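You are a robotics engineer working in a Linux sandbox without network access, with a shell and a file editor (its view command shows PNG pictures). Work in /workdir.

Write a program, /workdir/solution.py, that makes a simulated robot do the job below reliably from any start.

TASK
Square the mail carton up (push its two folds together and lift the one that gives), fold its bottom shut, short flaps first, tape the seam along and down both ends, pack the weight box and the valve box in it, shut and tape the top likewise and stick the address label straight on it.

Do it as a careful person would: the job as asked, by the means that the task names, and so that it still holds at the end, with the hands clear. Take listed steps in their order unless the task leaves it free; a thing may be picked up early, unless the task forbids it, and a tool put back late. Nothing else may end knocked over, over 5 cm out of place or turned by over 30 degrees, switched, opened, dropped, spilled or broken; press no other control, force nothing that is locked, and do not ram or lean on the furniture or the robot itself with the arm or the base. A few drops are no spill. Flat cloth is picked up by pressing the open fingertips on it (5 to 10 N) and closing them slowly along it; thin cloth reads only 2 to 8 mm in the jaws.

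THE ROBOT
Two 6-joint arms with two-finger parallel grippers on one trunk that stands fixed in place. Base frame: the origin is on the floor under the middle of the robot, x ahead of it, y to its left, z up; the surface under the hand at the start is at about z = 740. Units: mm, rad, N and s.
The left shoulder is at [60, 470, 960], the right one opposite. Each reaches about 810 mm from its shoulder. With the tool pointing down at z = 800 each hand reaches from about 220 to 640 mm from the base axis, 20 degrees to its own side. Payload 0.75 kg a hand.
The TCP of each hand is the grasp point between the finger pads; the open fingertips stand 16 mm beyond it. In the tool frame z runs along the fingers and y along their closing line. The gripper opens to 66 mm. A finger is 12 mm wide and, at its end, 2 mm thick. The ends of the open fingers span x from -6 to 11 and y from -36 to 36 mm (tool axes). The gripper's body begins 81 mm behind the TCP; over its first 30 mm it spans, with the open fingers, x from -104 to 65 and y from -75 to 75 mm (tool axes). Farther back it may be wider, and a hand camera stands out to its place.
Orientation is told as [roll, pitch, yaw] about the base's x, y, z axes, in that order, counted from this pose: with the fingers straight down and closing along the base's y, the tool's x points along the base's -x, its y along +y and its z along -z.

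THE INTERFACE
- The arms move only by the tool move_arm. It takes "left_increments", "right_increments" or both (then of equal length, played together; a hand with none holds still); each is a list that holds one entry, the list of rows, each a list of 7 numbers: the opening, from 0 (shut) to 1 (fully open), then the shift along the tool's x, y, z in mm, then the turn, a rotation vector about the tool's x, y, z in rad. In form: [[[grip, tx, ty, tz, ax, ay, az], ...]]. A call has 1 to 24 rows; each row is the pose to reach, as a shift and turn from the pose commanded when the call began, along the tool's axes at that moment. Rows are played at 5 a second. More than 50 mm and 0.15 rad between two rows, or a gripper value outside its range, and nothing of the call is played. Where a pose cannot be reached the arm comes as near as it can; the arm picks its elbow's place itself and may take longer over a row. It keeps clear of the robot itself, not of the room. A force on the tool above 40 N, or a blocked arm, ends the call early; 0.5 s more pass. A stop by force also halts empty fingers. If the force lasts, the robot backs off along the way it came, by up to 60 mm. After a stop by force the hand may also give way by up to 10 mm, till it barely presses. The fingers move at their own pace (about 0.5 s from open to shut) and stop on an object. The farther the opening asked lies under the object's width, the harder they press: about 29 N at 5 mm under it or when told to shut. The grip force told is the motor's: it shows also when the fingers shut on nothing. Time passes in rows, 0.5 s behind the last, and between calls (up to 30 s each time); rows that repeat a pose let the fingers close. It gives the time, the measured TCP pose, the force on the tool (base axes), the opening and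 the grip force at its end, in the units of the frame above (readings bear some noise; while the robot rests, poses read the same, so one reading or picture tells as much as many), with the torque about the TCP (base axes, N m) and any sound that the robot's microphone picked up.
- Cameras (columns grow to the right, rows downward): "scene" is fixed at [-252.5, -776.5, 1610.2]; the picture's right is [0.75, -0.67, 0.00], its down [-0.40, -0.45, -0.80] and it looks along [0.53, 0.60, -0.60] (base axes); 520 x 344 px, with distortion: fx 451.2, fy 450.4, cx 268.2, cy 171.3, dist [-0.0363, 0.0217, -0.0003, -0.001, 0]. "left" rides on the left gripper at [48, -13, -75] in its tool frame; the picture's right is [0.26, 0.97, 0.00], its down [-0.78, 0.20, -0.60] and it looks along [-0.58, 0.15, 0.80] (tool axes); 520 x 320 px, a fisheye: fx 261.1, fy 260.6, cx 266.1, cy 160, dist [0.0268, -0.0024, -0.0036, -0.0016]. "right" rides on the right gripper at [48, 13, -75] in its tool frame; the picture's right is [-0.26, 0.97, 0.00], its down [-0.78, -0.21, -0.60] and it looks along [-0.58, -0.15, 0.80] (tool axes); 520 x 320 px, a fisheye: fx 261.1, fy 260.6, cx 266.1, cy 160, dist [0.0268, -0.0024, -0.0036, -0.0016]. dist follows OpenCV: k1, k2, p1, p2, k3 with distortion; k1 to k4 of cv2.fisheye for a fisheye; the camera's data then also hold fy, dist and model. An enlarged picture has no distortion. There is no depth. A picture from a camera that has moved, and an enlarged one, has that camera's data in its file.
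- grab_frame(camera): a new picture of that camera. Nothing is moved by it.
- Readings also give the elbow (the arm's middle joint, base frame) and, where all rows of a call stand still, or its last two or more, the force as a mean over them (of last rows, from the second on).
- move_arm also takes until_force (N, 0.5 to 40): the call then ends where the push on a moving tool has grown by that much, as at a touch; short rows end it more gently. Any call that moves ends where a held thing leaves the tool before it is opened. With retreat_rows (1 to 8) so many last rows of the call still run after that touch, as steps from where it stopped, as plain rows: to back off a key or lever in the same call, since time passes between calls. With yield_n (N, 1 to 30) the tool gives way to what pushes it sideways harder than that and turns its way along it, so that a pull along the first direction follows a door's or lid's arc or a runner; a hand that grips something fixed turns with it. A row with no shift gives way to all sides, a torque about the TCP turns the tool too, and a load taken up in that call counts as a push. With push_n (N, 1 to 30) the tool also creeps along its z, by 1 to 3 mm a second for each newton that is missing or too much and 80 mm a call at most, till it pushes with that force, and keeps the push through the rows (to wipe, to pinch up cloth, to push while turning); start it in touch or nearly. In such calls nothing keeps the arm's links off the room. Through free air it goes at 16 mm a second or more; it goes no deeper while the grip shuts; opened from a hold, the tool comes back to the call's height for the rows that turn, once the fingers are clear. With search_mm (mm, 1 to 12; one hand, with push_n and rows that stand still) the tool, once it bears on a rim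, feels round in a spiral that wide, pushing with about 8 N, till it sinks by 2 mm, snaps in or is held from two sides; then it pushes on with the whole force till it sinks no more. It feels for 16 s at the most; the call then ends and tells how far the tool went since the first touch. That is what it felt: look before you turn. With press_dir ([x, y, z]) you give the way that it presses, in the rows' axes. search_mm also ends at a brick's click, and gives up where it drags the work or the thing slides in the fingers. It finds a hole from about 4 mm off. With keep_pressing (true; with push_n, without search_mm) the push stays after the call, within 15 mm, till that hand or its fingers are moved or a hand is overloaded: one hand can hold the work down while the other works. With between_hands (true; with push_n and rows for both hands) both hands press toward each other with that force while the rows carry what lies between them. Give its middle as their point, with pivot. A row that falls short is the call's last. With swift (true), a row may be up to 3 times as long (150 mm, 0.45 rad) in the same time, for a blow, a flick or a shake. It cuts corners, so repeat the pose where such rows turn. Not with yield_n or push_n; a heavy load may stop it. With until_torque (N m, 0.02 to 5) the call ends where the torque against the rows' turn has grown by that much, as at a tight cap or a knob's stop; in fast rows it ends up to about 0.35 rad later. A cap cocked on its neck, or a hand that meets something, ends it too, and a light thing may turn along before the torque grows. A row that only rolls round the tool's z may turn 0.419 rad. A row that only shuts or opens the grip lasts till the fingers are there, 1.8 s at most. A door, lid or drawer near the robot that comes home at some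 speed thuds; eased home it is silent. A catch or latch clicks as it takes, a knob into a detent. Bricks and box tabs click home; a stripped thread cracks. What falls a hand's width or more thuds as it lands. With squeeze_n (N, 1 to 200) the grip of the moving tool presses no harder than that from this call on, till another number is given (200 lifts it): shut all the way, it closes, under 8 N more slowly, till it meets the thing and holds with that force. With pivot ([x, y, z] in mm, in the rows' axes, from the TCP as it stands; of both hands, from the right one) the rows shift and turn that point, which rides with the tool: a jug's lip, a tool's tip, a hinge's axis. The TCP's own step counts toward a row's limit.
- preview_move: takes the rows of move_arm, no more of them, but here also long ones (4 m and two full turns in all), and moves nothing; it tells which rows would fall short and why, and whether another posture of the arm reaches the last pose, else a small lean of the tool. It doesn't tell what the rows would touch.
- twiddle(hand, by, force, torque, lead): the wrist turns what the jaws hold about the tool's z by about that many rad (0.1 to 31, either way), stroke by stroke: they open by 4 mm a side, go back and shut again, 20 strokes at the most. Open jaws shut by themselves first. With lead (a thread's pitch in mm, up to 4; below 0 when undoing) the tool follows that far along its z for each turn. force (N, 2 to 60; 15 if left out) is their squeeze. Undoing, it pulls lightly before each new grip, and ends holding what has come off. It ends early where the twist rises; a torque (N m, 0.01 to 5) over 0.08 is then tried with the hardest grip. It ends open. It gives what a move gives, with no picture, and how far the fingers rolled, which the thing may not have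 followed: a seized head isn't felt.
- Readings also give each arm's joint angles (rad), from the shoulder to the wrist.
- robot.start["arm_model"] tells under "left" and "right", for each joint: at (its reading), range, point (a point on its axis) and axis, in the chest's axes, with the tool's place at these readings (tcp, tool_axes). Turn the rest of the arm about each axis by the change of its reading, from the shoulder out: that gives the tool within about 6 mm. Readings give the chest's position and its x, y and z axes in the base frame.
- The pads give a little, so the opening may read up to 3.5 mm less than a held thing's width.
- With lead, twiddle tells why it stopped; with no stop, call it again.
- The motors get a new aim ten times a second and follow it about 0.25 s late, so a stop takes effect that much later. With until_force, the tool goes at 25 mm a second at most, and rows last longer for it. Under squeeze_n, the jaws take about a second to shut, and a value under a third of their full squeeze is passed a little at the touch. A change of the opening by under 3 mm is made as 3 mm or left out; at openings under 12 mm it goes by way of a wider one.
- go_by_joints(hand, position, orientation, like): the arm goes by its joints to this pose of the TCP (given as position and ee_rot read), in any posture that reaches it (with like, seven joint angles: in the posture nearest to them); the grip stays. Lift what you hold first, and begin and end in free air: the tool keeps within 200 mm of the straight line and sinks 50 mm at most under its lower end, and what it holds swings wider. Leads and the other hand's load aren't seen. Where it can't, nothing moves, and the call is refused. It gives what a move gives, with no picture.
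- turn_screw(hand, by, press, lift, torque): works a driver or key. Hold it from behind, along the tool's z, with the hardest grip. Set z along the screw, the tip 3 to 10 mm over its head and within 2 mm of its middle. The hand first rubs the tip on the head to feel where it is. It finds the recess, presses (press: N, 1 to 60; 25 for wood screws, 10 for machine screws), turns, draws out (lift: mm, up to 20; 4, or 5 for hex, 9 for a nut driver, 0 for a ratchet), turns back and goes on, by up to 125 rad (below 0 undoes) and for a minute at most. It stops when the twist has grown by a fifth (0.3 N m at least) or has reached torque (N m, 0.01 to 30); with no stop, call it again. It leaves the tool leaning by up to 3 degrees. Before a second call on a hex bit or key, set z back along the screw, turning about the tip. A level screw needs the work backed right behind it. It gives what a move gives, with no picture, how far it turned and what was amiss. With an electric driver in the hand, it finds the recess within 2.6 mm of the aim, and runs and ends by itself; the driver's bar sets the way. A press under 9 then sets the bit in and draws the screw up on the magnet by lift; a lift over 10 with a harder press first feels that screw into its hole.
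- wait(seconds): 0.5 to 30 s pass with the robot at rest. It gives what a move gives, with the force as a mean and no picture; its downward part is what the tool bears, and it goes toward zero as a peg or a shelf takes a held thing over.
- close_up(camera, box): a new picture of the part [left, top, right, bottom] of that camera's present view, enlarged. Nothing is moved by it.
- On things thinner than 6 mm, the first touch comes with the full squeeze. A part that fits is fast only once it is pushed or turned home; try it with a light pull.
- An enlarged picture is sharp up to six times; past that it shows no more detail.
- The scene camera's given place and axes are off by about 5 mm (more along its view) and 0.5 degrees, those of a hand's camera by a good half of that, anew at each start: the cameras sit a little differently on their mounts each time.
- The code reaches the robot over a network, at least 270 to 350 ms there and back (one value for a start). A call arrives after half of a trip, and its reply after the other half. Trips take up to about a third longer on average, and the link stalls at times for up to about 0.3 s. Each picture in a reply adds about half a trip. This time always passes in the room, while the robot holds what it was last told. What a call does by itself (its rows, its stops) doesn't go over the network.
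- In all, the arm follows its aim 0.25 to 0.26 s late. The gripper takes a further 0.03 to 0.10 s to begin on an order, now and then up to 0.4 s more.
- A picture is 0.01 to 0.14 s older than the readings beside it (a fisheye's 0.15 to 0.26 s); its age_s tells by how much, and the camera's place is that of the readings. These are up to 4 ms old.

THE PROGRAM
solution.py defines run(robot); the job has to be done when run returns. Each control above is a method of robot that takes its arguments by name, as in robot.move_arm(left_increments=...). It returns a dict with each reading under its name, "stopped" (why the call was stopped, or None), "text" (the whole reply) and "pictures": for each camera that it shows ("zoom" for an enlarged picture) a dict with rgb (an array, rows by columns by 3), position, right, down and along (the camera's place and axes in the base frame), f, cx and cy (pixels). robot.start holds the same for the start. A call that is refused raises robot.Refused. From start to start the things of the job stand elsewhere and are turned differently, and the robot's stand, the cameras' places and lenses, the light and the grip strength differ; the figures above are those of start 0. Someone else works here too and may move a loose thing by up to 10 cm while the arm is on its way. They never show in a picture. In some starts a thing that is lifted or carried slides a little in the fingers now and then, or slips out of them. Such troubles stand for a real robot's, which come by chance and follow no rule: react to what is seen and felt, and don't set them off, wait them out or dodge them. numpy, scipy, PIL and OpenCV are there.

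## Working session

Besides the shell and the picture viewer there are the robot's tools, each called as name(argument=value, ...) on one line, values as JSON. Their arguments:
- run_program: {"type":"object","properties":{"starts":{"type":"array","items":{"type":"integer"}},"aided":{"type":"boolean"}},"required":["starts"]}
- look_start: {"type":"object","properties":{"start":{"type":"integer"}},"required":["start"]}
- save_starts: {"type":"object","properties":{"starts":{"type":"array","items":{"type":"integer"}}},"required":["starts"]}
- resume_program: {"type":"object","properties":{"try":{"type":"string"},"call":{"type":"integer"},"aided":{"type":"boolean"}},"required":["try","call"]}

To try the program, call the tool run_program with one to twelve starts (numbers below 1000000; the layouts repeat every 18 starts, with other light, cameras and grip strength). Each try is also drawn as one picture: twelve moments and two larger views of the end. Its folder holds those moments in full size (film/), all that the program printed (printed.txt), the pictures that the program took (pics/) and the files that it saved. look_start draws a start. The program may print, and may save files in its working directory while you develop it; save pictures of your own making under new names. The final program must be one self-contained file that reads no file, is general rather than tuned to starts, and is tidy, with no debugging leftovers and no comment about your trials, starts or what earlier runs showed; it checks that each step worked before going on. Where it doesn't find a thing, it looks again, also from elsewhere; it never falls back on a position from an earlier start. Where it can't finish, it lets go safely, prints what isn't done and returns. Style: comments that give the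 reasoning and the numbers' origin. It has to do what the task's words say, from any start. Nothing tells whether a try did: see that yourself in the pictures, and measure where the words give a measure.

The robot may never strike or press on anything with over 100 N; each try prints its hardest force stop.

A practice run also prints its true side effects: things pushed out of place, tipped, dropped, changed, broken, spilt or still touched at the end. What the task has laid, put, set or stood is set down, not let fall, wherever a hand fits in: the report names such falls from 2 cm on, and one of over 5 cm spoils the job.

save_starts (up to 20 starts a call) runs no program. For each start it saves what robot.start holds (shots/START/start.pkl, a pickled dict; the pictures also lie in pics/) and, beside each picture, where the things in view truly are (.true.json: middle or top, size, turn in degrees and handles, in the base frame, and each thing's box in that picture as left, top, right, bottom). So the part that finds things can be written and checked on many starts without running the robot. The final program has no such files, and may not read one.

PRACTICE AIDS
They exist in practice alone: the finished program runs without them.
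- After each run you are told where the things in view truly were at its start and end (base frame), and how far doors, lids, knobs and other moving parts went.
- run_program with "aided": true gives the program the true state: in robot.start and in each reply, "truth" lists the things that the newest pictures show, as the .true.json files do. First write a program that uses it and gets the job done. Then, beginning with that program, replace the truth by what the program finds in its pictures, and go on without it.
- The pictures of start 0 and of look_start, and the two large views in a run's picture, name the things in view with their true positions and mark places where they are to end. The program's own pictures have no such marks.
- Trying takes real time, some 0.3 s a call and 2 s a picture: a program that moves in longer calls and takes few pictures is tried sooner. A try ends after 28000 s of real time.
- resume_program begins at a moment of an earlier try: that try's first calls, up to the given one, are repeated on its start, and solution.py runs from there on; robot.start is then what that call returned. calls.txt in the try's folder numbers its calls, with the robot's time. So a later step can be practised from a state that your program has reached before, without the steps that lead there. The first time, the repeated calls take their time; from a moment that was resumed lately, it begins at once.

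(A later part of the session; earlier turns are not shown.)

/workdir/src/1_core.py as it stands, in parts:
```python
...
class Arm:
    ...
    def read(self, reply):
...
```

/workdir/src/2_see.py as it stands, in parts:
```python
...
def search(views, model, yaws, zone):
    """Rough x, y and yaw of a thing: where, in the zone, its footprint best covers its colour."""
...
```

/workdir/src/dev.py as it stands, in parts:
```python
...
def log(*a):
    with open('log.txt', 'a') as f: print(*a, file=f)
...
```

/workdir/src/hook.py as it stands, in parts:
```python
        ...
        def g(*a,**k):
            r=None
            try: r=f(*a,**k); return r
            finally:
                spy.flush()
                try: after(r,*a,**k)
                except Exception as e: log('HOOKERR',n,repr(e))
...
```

View /workdir/runs/087_start40/film.png

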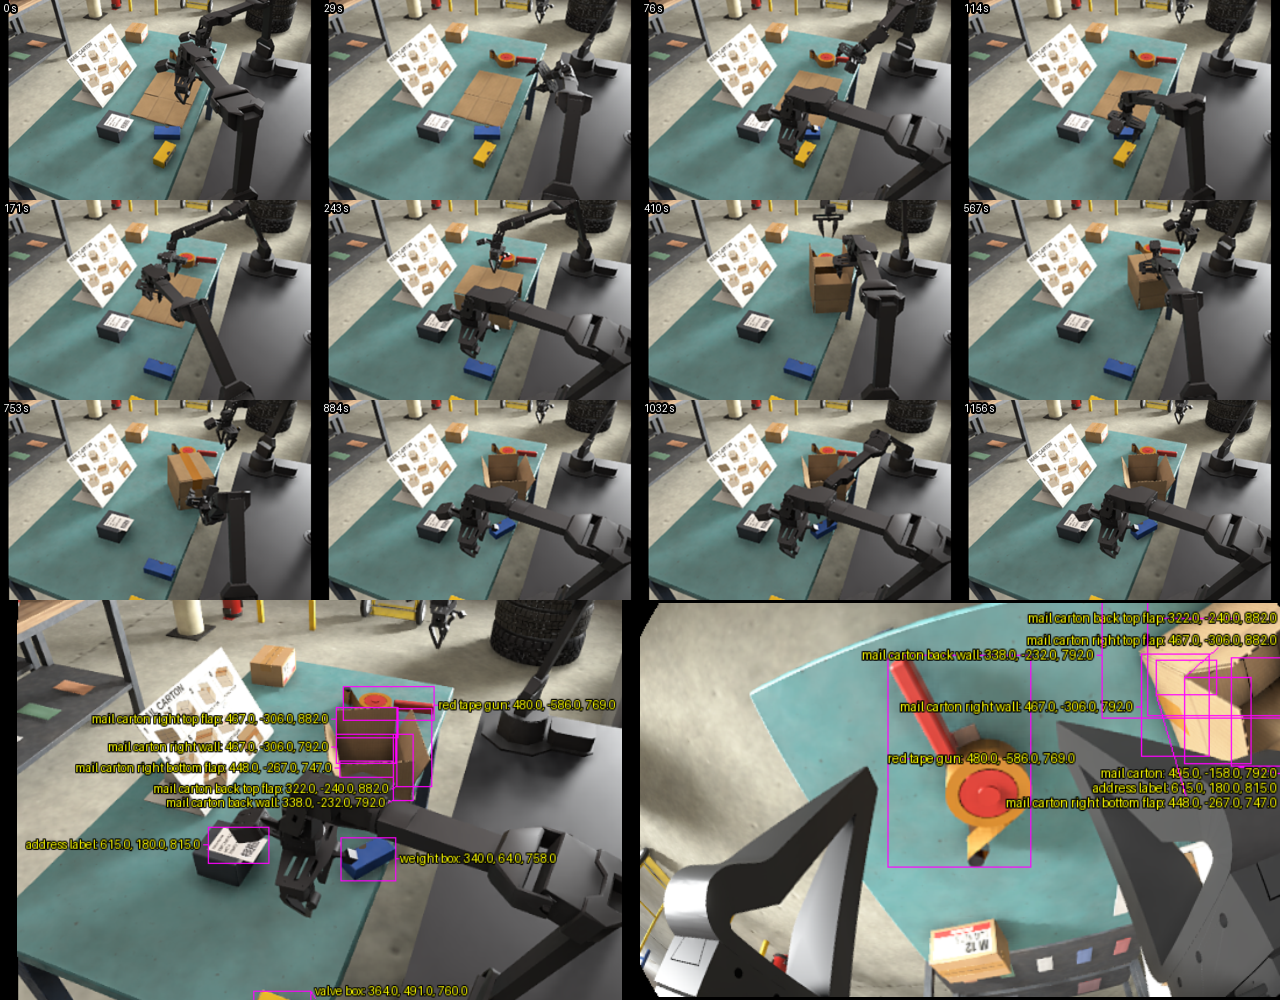

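```bash
cd /workdir; cat > /tmp/q.py <<'E'
import re,glob,numpy as np
rows=[]
for f in sorted(glob.glob('runs/0[6-8]*_start*/log.txt')):
    L=open(f).read().split('\n')
    for i,l in enumerate(L):
        if re.search(r'put_inside:\d+/take_box:\d+ r\[',l) or re.search(r'pack:\d+/take_box:\d+ r\[',l):
            m=re.search(r'r\[(-?\d+) (-?\d+) (-?\d+)\].* g([\d.]+)',l)
            if not m or not 52.5<float(m[4])<57: continue
            n=L[i+1]; n2=L[i+2]
            e=re.search(r'e\[(-?\d+) (-?\d+) (-?\d+)\] F\[(-?\d+) (-?\d+) (-?\d+)\]',n)
            if not e: continue
            d=np.hypot(int(m[1])-60,int(m[2])+470)
            rows.append((round(d),f.split('/')[1],m[1],m[2],e[3],e[6],'STOP' if 'STOPPED' in n2 else ''))
rows.sort()
print(len(rows))
for r in rows[-32:]: print(*r)
E
python3 /tmp/q.py; sed -n 1,140p src/5_plan.py
```

```text
63
528 085_start41 280 10 -10 -10 
531 087_start44 310 -2 -10 -10 
534 085_start48 318 -2 -11 -10 
538 085_start51 297 13 -6 -9 
544 074_start8 312 12 -10 -9 
544 084_start30 315 11 -11 -10 
544 086_start44 310 13 -9 -9 
545 077_start13 284 27 -10 -9 
546 077_start2 282 29 -8 -9 
546 080_start26 313 14 -10 -10 
546 080_start30 314 13 -11 -9 
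546 080_start33 314 13 -6 -9 
548 086_start56 284 30 -8 -9 
557 084_start44 311 27 -13 -10 
562 077_start9 288 44 -9 -10 
575 077_start4 342 31 -12 -10 
575 087_start58 343 30 -13 -10 
577 074_start3 376 13 -7 -8 
581 083_start40 362 26 -14 -11 STOP
581 086_start40 357 29 -12 -10 
582 084_start40 360 29 -13 -9 
583 083_start40 360 30 -10 -9 
583 083_start40 361 29 -15 -9 STOP
584 083_start52 340 43 -11 -10 
585 083_start40 362 31 -10 -9 STOP
587 087_start67 284 73 -10 -10 
600 087_start40 342 60 -13 -10 STOP
603 087_start40 341 64 -15 -11 STOP
603 087_start40 343 63 -18 -10 STOP
605 087_start40 346 63 -20 -11 STOP
607 084_start49 287 93 -9 -8 
607 087_start40 348 64 -19 -10 STOP
# ---------------------------------------------------------------------------- the planning

REST = {'left': vec(-0.18, -0.28, 1.9, 0, 1.52, -0.18), 'right': vec(-0.32, -0.25, 1.87, 0, 1.52, -0.32)}
Load = namedtuple('Load', 'name points taken')     # its points in the tool frame, and the aim it was taken at
AMPLE = 20        # mm of room beyond which one plan is as good as another


def slack(q):
    """Room left to a straight elbow in mm, and to the joints' ends and a straight wrist at 150 mm a rad."""
    if margin(q) < 0.025:
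        return -99
    reach = (UPPER + FOREARM) * (1 - np.cos(max(0, q[2] - CRANK) / 2))
    return min(reach - 1, 150 * min(margin(q) - 0.02, abs(q[4]) - 0.05))


def sampled(aims):
    yield aims[0]
    for a, b in zip(aims, aims[1:]):
        w = turn_of(a.R.T @ b.R)
        n = 1 + int(max(np.linalg.norm(b.p - a.p) / 22, np.linalg.norm(w) / 0.2))
        for t in np.arange(1, n + 1) / n:
            yield Aim(a.p + (b.p - a.p) * t, a.R @ turn(w * t), b.grip)


def bent_over(way):
    """The way with its passages through a straight wrist made by that joint alone; else a load may be refused."""
    points = way[:1]
    for a, b in zip(way, way[1:]):
        if a[4] * b[4] < 0:
            middle = a + (b - a) * a[4] / (a - b)[4]
            points += [np.r_[middle[:4], 0.25 * np.sign(q[4]), middle[5]] for q in (a, b)]
        points.append(b)
    return points


def aims_of(path, name):
    return [aim for leg in path.values() for aim in leg.get(name, [])]


def best(options, room, cost=lambda option: 0, floor=-np.inf, ample=AMPLE):
    """The option with the most room for its cost, and that room.

    room(option, floor) counts up to `ample`, and may give up once it is under the floor.
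    """
    options = sorted(options, key=cost)
    check(options, 'there is no free place')
    top, choice = floor - cost(options[0]), options[0]
    for option in options:
        if top >= ample - cost(option):
            break
        value = min(ample, room(option, top + cost(option))) - cost(option)
        if value > top:
            top, choice = value, option
    return choice, top + cost(choice)


class Planner(Rig):
    """Knows what stands on the table and keeps the hands clear of it."""

    def __init__(self, robot):
        super().__init__(robot)
        self.things = {}                                   # name: shape
        self.loads = {}                                    # hand: what it holds
        self.table = np.zeros(PLAN.shape[:2])              # how far inside the table's edge a cell is
        self.tall = np.full(PLAN.shape[:2], 999.0)         # how far from the leaflet's easel

    def obstacles(self, *but, other=None):
        """The things but those named; with `other`, also the hand that is not that one."""
        hands = [moved(hand(a.name, round(a.grip, 1))[0], a.p, a.R) for a in self.arms.values()
                 if other not in (None, a.name)]
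        return joined(PLATFORM, *hands, *[body for name, body in self.things.items() if name not in but])

    def clearance(self, points, obstacles):
        height = points[:, 2] - TABLE       # the easel is 265 mm tall and leans back by half its height
        easel = np.maximum(on_plan(self.tall, points - np.outer(height, (0.5, 0, 0))), height - 265).min()
        return min(easel, distance(points, obstacles))

    def rehearse(self, name, aims, obstacles=None, load=None, floor=-np.inf):
        """The least room that a hand has along its aims, and the joints it should begin with."""
        arm, poses = self.arms[name], list(sampled(aims))

        def reach(q, floor):
            room = slack(q)
            for pose in poses[1:]:
                if room <= max(floor, -99):
                    break
                before, q = q, arm.joints(pose, q)
                room = min(room, slack(q) if q is not None and np.abs(q - before).max() < 1.5 else -99)
            return min(room, AMPLE)

        first = arm.joints(poses[0])
        if first is None:
            return -99, None
        flipped = arm.joints(poses[0], first * (1, 1, 1, 1, -1, 1) - np.pi * np.sign(first) * (0, 0, 0, 1, 0, 1))
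        first, room = best((first, flipped), lambda q, top: reach(q, max(top, floor)))
        for pose in poses if obstacles else ():
            if room <= floor:
                break
            points = hand(name, round(pose.grip, 1))[1]
            if load is not None and pose.grip == 0:
                points = np.vstack([points, load])
            room = min(room, self.clearance(pose.p + points @ pose.R.T, obstacles))
        return room, first

    def judge(self, paths, obstacles, floor=-np.inf, load=None):
        """The least room on any of the paths; it looks at reach first, which is quicker."""
        room = AMPLE
        for against, path, name in product((None, obstacles), paths, SIDE):
            aims = aims_of(path, name)
            if aims and room > floor:
                room = min(room, self.rehearse(name, aims, against, load, floor)[0])
        return room

    def travel(self, name, goal, grip=None):
        """Swings a hand to an aim or to joint readings by the shortest way that is clear."""
        arm = self.arms[name]
        if isinstance(goal, Aim):
            goal, grip = arm.joints(goal), goal.grip
        check(margin(goal) > 0.02, 'a place is out of reach')
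        grip = arm.grip if grip is None else grip
        obstacles = self.obstacles(other=name)
        points = hand(name, round(max(grip, arm.grip), 1))[1]
        if name in self.loads:
            points = np.vstack([points, self.loads[name].points])

        def room(q):
            p, R = arm.pose(q)
            placed = p + points @ R.T
            return min(self.clearance(placed, obstacles), placed[:, 2].min() - TABLE, 2 * AMPLE)

        def raised(q):
            p, R = arm.pose(q)
            home = unit((arm.shoulder - p) * (1, 1, 0))
            ups = [arm.joints(Aim(p + up * UP + back * home, R), q) for up, back in ((70, 0), (60, 70), (170, 70))]
            return [[]] + [[up] for up in ups if margin(up) > 0.1 and np.abs(up - q).max() < 1.2]

        ends = room(arm.q), room(goal)

        def score(way, floor):
            value = AMPLE
```

```bash
cd /workdir; grep -h "STOPPED" runs/087_start40/log.txt runs/083_start40/log.txt | cut -c1-600; grep -n -A3 "take_box:.* r\[.*g54" runs/083_start40/log.txt runs/084_start40/log.txt runs/086_start40/log.txt | cut -c1-190 | head -70
```

```text
396 912 put_inside:159/follow:32 r[340 48 778] e[0 0 0] F[-8 -15 -4] g54.4 STOPPED stopped in row 7 (right hand): the force on the tool passed its limit at 40 N (the reading
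424 966 put_inside:159/follow:32 r[337 45 775] e[0 0 0] F[-6 -12 -3] g54.4 STOPPED stopped in row 7 (right hand): the force on the tool passed its limit at 40 N (the reading
456 1027 put_inside:159/follow:32 r[333 47 774] e[0 0 0] F[-1 0 -4] g54.4 STOPPED stopped in row 6 (right hand): the arm was blocked; the commanded pose is now the measured
484 1082 put_inside:159/follow:32 r[333 41 778] e[0 0 0] F[-5 -12 -3] g54.4 STOPPED stopped in row 7 (right hand): the force on the tool passed its limit at 40 N (the reading
515 1140 put_inside:159/follow:32 r[333 47 780] e[0 0 0] F[-7 -12 -3] g54.4 STOPPED stopped in row 7 (right hand): the force on the tool passed its limit at 40 N (the reading
505 1145 put_inside:158/follow:31 r[353 11 784] e[0 0 0] F[-6 -12 -3] g54.4 STOPPED stopped in row 5 (right hand): the force on the tool passed its limit at 40 N (the reading
534 1201 put_inside:158/follow:31 r[351 14 784] e[0 0 0] F[-8 -15 -3] g54.4 STOPPED stopped in row 5 (right hand): the force on the tool passed its limit at 40 N (the reading
565 1261 put_inside:158/follow:31 r[349 13 785] e[0 0 0] F[-6 -11 -3] g54.4 STOPPED stopped in row 5 (right hand): the force on the tool passed its limit at 40 N (the reading
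833 1808 take_gun:366/follow:31 r[436 -531 815] e[0 0 0] F[0 0 1] g0.0 STOPPED stopped in row 7 (right hand): the held thing left the tool; the commanded pose is now the
runs/083_start40/log.txt:571:503 1142 put_inside:157/take_box:68 r[362 26 767] e[1 -3 -6] F[-7 -11 3] g54.4
runs/083_start40/log.txt:572:504 1144 take_box:70/follow:31 r[361 24 779] e[0 -5 -14] F[1 1 -11] g54.4
runs/083_start40/log.txt-573-505 1145 put_inside:158/follow:31 r[353 11 784] e[0 0 0] F[-6 -12 -3] g54.4 STOPPED stopped in row 5 (right hand): the force on the tool passed its limit at 40 N
runs/083_start40/log.txt-574-@ TROUBLE an arm was stopped on its way ['pack:135', 'put_inside:158', 'follow:31', 'move:-1246', 'play:-1281', 'go_on:-1275']
runs/083_start40/log.txt-575-506 1151 attempt:611/recover:589 r[360 33 799] e[0 3 -2] F[-1 -3 -4] g65.9
--
runs/083_start40/log.txt:606:532 1198 put_inside:157/take_box:68 r[361 29 769] e[1 -2 -4] F[2 2 5] g54.4
runs/083_start40/log.txt:607:533 1200 take_box:70/follow:31 r[360 26 778] e[-1 -4 -15] F[0 -1 -9] g54.4
runs/083_start40/log.txt-608-534 1201 put_inside:158/follow:31 r[351 14 784] e[0 0 0] F[-8 -15 -3] g54.4 STOPPED stopped in row 5 (right hand): the force on the tool passed its limit at 40 N
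runs/083_start40/log.txt-609-@ TROUBLE an arm was stopped on its way ['pack:135', 'put_inside:158', 'follow:31', 'move:-1246', 'play:-1281', 'go_on:-1275']
runs/083_start40/log.txt-610-535 1206 attempt:611/recover:589 r[358 32 799] e[0 1 -2] F[7 14 -3] g65.9
--
runs/083_start40/log.txt:643:563 1258 put_inside:157/take_box:68 r[362 31 773] e[3 0 0] F[3 6 6] g54.4
runs/083_start40/log.txt:644:564 1259 take_box:70/follow:31 r[360 28 783] e[0 -3 -10] F[2 2 -9] g54.4
runs/083_start40/log.txt-645-565 1261 put_inside:158/follow:31 r[349 13 785] e[0 0 0] F[-6 -11 -3] g54.4 STOPPED stopped in row 5 (right hand): the force on the tool passed its limit at 40 N
runs/083_start40/log.txt-646-@ TROUBLE an arm was stopped on its way ['pack:135', 'put_inside:158', 'follow:31', 'move:-1246', 'play:-1281', 'go_on:-1275']
runs/083_start40/log.txt-647-566 1266 attempt:611/recover:589 r[360 32 800] e[3 2 -1] F[9 18 -2] g65.9
--
runs/083_start40/log.txt:681:595 1318 put_inside:157/take_box:68 r[360 30 771] e[1 -2 -2] F[-8 -13 4] g54.4
runs/083_start40/log.txt:682:596 1320 take_box:70/follow:31 r[359 28 783] e[0 -4 -10] F[2 5 -9] g54.4
runs/083_start40/log.txt-683-597 1325 put_inside:158/follow:31 r[387 -199 964] e[-5 -2 -9] F[9 7 -3] g54.4
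runs/083_start40/log.txt-684-598 1326 pack:135/put_inside:160 r[389 -200 967] e[-3 -4 -6] F[1 1 -10] g54.4
runs/083_start40/log.txt-685-599 1327 pack:135/put_inside:160 r[392 -197 974] e[0 0 2] F[-7 -6 -8] g54.4
--
runs/084_start40/log.txt:437:380 874 put_inside:157/take_box:68 r[360 29 769] e[-1 -1 -4] F[-5 -10 3] g54.4
runs/084_start40/log.txt:438:381 875 take_box:70/follow:31 r[357 27 780] e[-3 -3 -13] F[0 0 -9] g54.4
runs/084_start40/log.txt-439-382 881 put_inside:158/follow:31 r[352 -31 961] e[-2 -1 -12] F[9 16 -1] g54.4
runs/084_start40/log.txt-440-383 885 put_inside:158/follow:31 r[400 -189 964] e[-2 1 -9] F[8 9 -4] g54.4
runs/084_start40/log.txt-441-384 886 pack:135/put_inside:160 r[401 -192 971] e[-1 -2 -2] F[2 3 -7] g54.4
--
runs/086_start40/log.txt:554:486 1088 put_inside:157/take_box:68 r[357 29 770] e[-1 0 -3] F[0 0 3] g54.4
runs/086_start40/log.txt:555:487 1089 take_box:70/follow:31 r[355 26 781] e[-3 -3 -12] F[0 -1 -10] g54.4
runs/086_start40/log.txt-556-488 1095 put_inside:158/follow:31 r[347 -51 962] e[-3 -1 -11] F[8 14 -3] g54.4
runs/086_start40/log.txt-557-489 1098 put_inside:158/follow:31 r[394 -194 964] e[-3 -1 -9] F[9 8 -3] g54.4
runs/086_start40/log.txt-558-490 1100 pack:135/put_inside:160 r[394 -196 970] e[-2 -2 -2] F[2 2 -8] g54.4
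```

```bash
cd /workdir; cat src/1_core.py
```

```text
"""Squares up, packs, tapes and labels the mail carton with two soft arms.

Units are mm, rad, N and s, in the base frame, unless a name or comment says degrees.
The file has four parts: the arms, the vision, the shapes of the things, and the job.
"""
from collections import namedtuple
from contextlib import suppress
from functools import lru_cache, partial
from itertools import product

import cv2
import numpy as np
from scipy.ndimage import map_coordinates, median_filter
from scipy.spatial import cKDTree
from scipy.spatial.transform import Rotation

TABLE = 740.0
SIDE = {'left': 1, 'right': -1}
ZERO = np.zeros(3)
UP = np.array([0.0, 0.0, 1.0])


class Trouble(Exception):
    """A step did not go as planned."""


def check(ok, what):
    if not ok:
        raise Trouble(what)


def vec(*v):
    return np.array(v, float)


def unit(v):
    return v / np.linalg.norm(v, axis=-1, keepdims=True)


def shortest(angle):
    """The least turn that does the same to a thing that is alike both ways round."""
    return (angle + np.pi / 2) % np.pi - np.pi / 2


def rx(a):
    c, s = np.cos(a), np.sin(a)
    return np.array([[1, 0, 0], [0, c, -s], [0, s, c]])


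def ry(a):
    c, s = np.cos(a), np.sin(a)
    return np.array([[c, 0, s], [0, 1, 0], [-s, 0, c]])


def rz(a):
    c, s = np.cos(a), np.sin(a)
    return np.array([[c, -s, 0], [s, c, 0], [0, 0, 1]])


def turn(v):
    return Rotation.from_rotvec(v).as_matrix()


def turn_of(R):
    return Rotation.from_matrix(R).as_rotvec()


# ---------------------------------------------------------------------------- the arms

DOWN = np.diag([-1.0, 1.0, -1.0])     # tool axes with the fingers down, closing along y
TIP = vec(0, 0, 16)                   # the fingertips' middle in the tool frame
# Links and ranges are those of robot.start["arm_model"].
UPPER, CRANK = np.hypot(60, 300), np.arctan2(60, 300)
FOREARM, HAND = 300, 200
LOW = vec(-3.054, -1.815, 0.035, -3.054, -1.833, -3.054)
HIGH = vec(3.054, 1.222, 3.107, 3.054, 2.199, 3.054)
FLANGE = ry(np.pi / 2)
STIFF = vec(140, 225, 225, 100, 135, 30)   # N m/rad, measured by pressing on the table

# Where a hand is to be: TCP, tool axes, opening (None keeps it) and the force it is to exert.
Aim = namedtuple('Aim', 'p R grip push', defaults=(None, ZERO))


class Arm:
    """Kinematics and state of one arm.

    The few degrees by which the hand lies off its reading behave like a constant offset in each
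    joint. `cal` holds those six offsets, the shoulder's shift, and the turn and shift of the hand
    camera on its mount; `SPREAD` is how far off each may be expected to be.
    """
    SPREAD = np.r_[[0.04] * 6, [5] * 3, [0.006] * 3, [3] * 3]

    def __init__(self, name):
        self.name, self.side = name, SIDE[name]
        self.shoulder = vec(60, 470 * self.side, 960)
        self.signs = vec(-self.side, 1, 1, -self.side, 1, -self.side)      # the left arm's readings are mirrored
        self.cal = np.zeros(15)
        self.bias = np.zeros(6)       # what is left of the joints' lag, learnt in free air
        self.grip = 1.0
        self.tip = TIP                # the point of the hand that pushes

    def chain(self, q):
        """Nominal TCP and tool axes, and each joint's axis and a point on it."""
        waist = rz(q[0])
        fore = waist @ ry(q[1] + q[2] - np.pi / 2)
        rolled = fore @ rx(q[3])
        R = rolled @ ry(q[4]) @ rx(q[5]) @ FLANGE
        elbow = self.shoulder + waist @ ry(q[1]) @ vec(60, 0, 300)
        wrist = elbow + FOREARM * fore[:, 0]
        axes = np.array([UP, waist[:, 1], waist[:, 1], fore[:, 0], rolled[:, 1], R[:, 2]])
        points = np.array([self.shoulder, self.shoulder, elbow, wrist, wrist, wrist])
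        return wrist + HAND * R[:, 2], R, axes, points

    def solve(self, p, R, near=None):
        """Nominal joints for a pose: the wrist posture nearest to `near`, else the less twisted."""
        w = p - HAND * R[:, 2] - self.shoulder
        d = np.linalg.norm(w)
        if not 40 < d < UPPER + FOREARM - 0.01:
            return None
        q1 = np.arctan2(w[1], w[0])
        q2 = np.arccos(w[2] / d) - np.arccos((UPPER**2 + d * d - FOREARM**2) / (2 * UPPER * d)) - CRANK
        q3 = np.pi - np.arccos((UPPER**2 + FOREARM**2 - d * d) / (2 * UPPER * FOREARM)) + CRANK
        M = (rz(q1) @ ry(q2 + q3 - np.pi / 2)).T @ R @ FLANGE.T
        bend = np.arccos(np.clip(M[0, 0], -1, 1))
        if near is not None and bend < 0.06:      # straight wrist: the forearm keeps its roll
            M = rx(-near[3]) @ M
            q5 = np.arctan2(-M[2, 0], M[0, 0])
            M = ry(-q5) @ M
            return vec(q1, q2, q3, near[3], q5, np.arctan2(M[2, 1], M[1, 1]))
        both = [vec(q1, q2, q3, np.arctan2(s * M[1, 0], -s * M[2, 0]), s * bend,
                    np.arctan2(s * M[0, 1], s * M[0, 2])) for s in (1, -1)]
        if near is None:
            return min(both, key=lambda q: abs(q[3]) + 0.3 * abs(q[5]) + 9 * (margin(q) < 0.1))
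        return min(both, key=lambda q: np.abs(q - near)[3:].sum())

    def pose(self, q):
        """True TCP and tool axes at the joint readings q."""
        p, R = self.chain(q + self.cal[:6])[:2]
        return p + self.cal[6:9], R

    def joints(self, aim, near=None):
        """Joint readings at which the hand truly is at the aim."""
        q = self.solve(aim.p - self.cal[6:9], aim.R, None if near is None else near + self.cal[:6])
        return None if q is None else q - self.cal[:6]

    def place(self, view):
        """True place and axes of the hand camera when it took the view."""
        p, R = self.pose(view.q)
        return p + R @ (view.origin + self.cal[12:]), R @ turn(self.cal[9:12]) @ view.axes

    def give(self, q, push):
        """How far the soft joints must be told past q for the hand's tip to exert `push`."""
        p, R, axes, points = self.chain(q)
        return np.einsum('ij,ij->i', axes, np.cross(p + R @ self.tip - points, push)) / 1000 / STIFF

    def lag(self, q, sense):
        """Where the joints come to rest off their command, given the sense each last moved in.

        Friction holds a joint back and the links' weight sags shoulder and elbow; the numbers
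        (kg, and mrad per N m) are fitted to commands against readings in free air.
        """
        _, R, axes, points = self.chain(q)
        hand = points[3] + 90 * R[:, 2] - 15 * R[:, 0]
        masses = ((0.8, hand), (0.6, points[3]), (0.9, points[2]))
        shoulder, elbow = (axes[j] @ np.cross(sum(m * (c - points[j]) for m, c in masses), UP) * 9.81e-3
                           for j in (1, 2))
        friction = vec(3.4, 8 + 1.4 * abs(shoulder), 8, 4.3, 4, 4.8)
        return -(sense * friction + vec(0, 2.45 * shoulder, 1.15 * elbow, 0, 0, 0)) / 1000

    def read(self, reply):
        name = self.name
        self.told = (np.array(reply[name + '_position']),
                     Rotation.from_euler('xyz', reply[name + '_ee_rot']).as_matrix() @ DOWN)
        q = np.delete(reply[name + '_joint angles'], 2) * self.signs      # the third of the seven is fixed
        fine = self.solve(*self.told, q)                      # the pose has more digits
        self.now = fine if fine is not None and np.abs(fine - q).max() < 0.02 else q
        self.gap = reply[name + '_finger_gap']

    def restart(self, sense=np.zeros(6)):
        """Takes the arm as it stands for its aim. After a stop the robot does the same."""
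        self.q, self.sense, self.push, self.bias = self.now.copy(), sense, ZERO, np.zeros(6)
        self.sent = self.chain(self.q - self.lag(self.q, sense))[:2]

    @property
    def aim(self):
        return Aim(*self.pose(self.q), self.grip, self.push)

    @property
    def p(self):
        return self.pose(self.now)[0]

    @property
    def R(self):
        return self.pose(self.now)[1]

    def point(self, point=TIP):
        """Where a point of the hand is."""
        return self.p + self.R @ point


def margin(q):
    """How far the joints are from the ends of their ranges."""
    return -1.0 if q is None else np.minimum(q - LOW, HIGH - q).min()


class Rig:
    """Moves both arms to true poses in the base frame."""

    def __init__(self, robot):
        self.robot = robot
        self.arms = {name: Arm(name) for name in SIDE}
        self.left, self.right = self.arms.values()
        self.trail = {}           # hand: the rows that it has played since a point to go back to
        self.take(robot.start)
        for arm in self.arms.values():
            arm.restart()
            arm.sent = (arm.sent[0], DOWN)

    def take(self, reply):
        if 'left_position' in reply:
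            for arm in self.arms.values():
                arm.read(reply)
        return reply

    def wait(self, seconds):
        self.take(self.robot.wait(seconds=seconds))

    def play(self, tracks, **options):
        """Plays, for each hand, a list of (joints, opening, push); the lists are equally long."""
        arms = [self.arms[name] for name in tracks]
        last = [(a.q + a.give(a.q, a.push), a.sense, a.sent) for a in arms]
        rows = []
        for points in zip(*tracks.values()):
            goal = []
            for a, (q, _, push), (before, sense, _) in zip(arms, points, last):
                q = q + a.give(q, push)
                sense = np.clip(sense + (q - before) / 0.002, -1, 1)
                goal.append((q, sense, a.chain(q - a.lag(q, sense) - a.bias)[:2]))
            legs = [(*old[2], new[2][0] - old[2][0], turn_of(old[2][1].T @ new[2][1]))
                    for old, new in zip(last, goal)]
            n = 1 + int(max(max(np.linalg.norm(d) / 49, np.linalg.norm(w) / 0.147) for _, _, d, w in legs))
            rows += [[((p + d * i / n, R @ turn(w * i / n)), new[1], *point)
                      for (p, R, d, w), new, point in zip(legs, goal, points)] for i in range(1, n + 1)]
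            last = goal
        for first in range(0, len(rows), 24):
            part = rows[first:first + 24]
            for k, a in enumerate(arms):
                p0, R0 = a.sent
                options[a.name + '_increments'] = [[
                    np.r_[grip, R0.T @ (p - p0), turn_of(R0.T @ R)].tolist()
                    for (p, R), _, _, grip, _ in (row[k] for row in part)]]
            reply = self.take(self.robot.move_arm(**options))
            if reply['stopped']:
                gaps = [sum(np.abs(r[2] - a.now).max() for a, r in zip(arms, row)) for row in part]
                part = part[:np.argmin(gaps) + 1]
            for k, a in enumerate(arms):
                a.sent, a.sense, a.q, a.grip, a.push = part[-1][k]
                self.trail.get(a.name, []).extend(row[k][2:] for row in part)
            self.go_on(reply)

    def go_on(self, reply):
        if reply['stopped']:
            for arm in self.arms.values():
                arm.restart()
            raise Trouble('an arm was stopped on its way')

    def mark(self, *names):
        self.trail = {name: [(self.arms[name].q, self.arms[name].grip, self.arms[name].push)] for name in names}

    def retrace(self):
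        """Goes back to the mark the way it came, which is known to be clear."""
        trail, self.trail = self.trail, {}
        if trail:
            rows = max(map(len, trail.values()))
            self.play({name: track[::-1] + track[:1] * (rows - len(track)) for name, track in trail.items()})

    def move(self, paths, step=20, twist=0.12, hold=0, **options):
        """Moves in straight lines through lists of aims, at most `step` mm and `twist` rad a row."""
        paths = {name: [path] if isinstance(path, Aim) else path for name, path in paths.items()}
        here = {name: self.arms[name].aim for name in paths}
        tracks = {name: [(self.arms[name].q,)] for name in paths}
        for aims in zip(*paths.values()):
            legs = {name: (here[name], aim if aim.grip is not None else aim._replace(grip=here[name].grip),
                           turn_of(here[name].R.T @ aim.R)) for name, aim in zip(paths, aims)}
            # A stretched arm goes slower: there its joints' friction can read as an overload.
            bend = min(track[-1][0][2] for track in tracks.values()) - CRANK
            stride = min(step, np.interp(bend, (0.7, 1.2), (10, 20)))
            n = int(np.ceil(max(max(np.linalg.norm(b.p - a.p) / stride, np.linalg.norm(w) / twist,
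                                    np.linalg.norm(b.push - a.push) / 4, 1) for a, b, w in legs.values())))
            for name, (a, b, w) in legs.items():
                for t in np.arange(1, n + 1) / n:
                    before = tracks[name][-1][0]
                    q = self.arms[name].joints(Aim(a.p + (b.p - a.p) * t, a.R @ turn(w * t)), before)
                    check(margin(q) > 0.02 and np.abs(q - before).max() < 1, 'a place is out of reach')
                    tracks[name].append((q, b.grip, a.push + (b.push - a.push) * t))
                here[name] = b
        self.play({name: track[1:] + track[-1:] * hold for name, track in tracks.items()}, **options)

    def swing(self, name, way, grip):
        """Goes joint by joint, through free air, along a list of joint readings."""
        track = []
        for start, goal in zip([self.arms[name].q, *way], way):
            if start[4] * goal[4] < 0:    # rows are poses, and the robot stalls on those with a straight wrist
                self.play({name: track})
                self.flip(name, goal)
                track = []
            else:
                n = 1 + int(np.abs((goal - start) / (0.07, 0.07, 0.07, 0.12, 0.12, 0.14)).max())
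                track += [(q, grip, ZERO) for q in np.linspace(start, goal, n + 1)[1:]]
        self.play({name: track})
        self.arrive(name)

    def flip(self, name, q):
        """Bends the wrist over to its other side."""
        arm = self.arms[name]
        p, R = arm.chain(q)[:2]
        reply = self.take(self.robot.go_by_joints(
            hand=name, position=p.tolist(), orientation=Rotation.from_matrix(R @ DOWN).as_euler('xyz').tolist(),
            like=np.insert(q * arm.signs, 2, 0).tolist()))
        self.go_on(reply)
        arm.q, arm.sent, arm.bias = q, (p, R), np.zeros(6)

    def arrive(self, *names):
        """Near its own body the robot falls short without a word and counts on from there."""
        for name in names:
            arm = self.arms[name]
            aim, q = arm.aim, arm.q
            if np.linalg.norm(arm.p - aim.p) > 14 or np.linalg.norm(turn_of(arm.R.T @ aim.R)) > 0.06:
                arm.restart(arm.sense)
                check(np.abs(q - arm.q).max() < 0.3, 'an arm fell short')
                self.play({name: [(arm.q + (q - arm.q) * t, arm.grip, ZERO) for t in (.25, .5, .75, 1)]})
                check(np.linalg.norm(arm.p - aim.p) < 14, 'an arm fell short')

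    def settle(self, *names, within=1.5):
        """Works off what the hands stand off their aims. Only in free air: a touch would be learnt."""
        self.arrive(*names)
        for _ in range(4):
            tracks = {}
            for name in names:
                arm = self.arms[name]
                aim = arm.aim
                if max(np.linalg.norm(arm.p - aim.p), 80 * np.linalg.norm(turn_of(arm.R.T @ aim.R))) < within:
                    continue
                error = arm.q - arm.now
                off = np.abs(error) > 0.0012 * within
                # A joint that has to turn back first crosses its friction band, which lag() adds.
                gain = np.where(np.sign(error) * arm.sense > 0.5, 0.9, 0.4)
                arm.bias = np.where(off, np.clip(arm.bias - gain * error, -0.025, 0.025), arm.bias)
                arm.sense = np.where(off, np.sign(error), arm.sense)
                tracks[name] = [(arm.q, arm.grip, arm.push)]
            if not tracks:
                return
            self.play(tracks)
```

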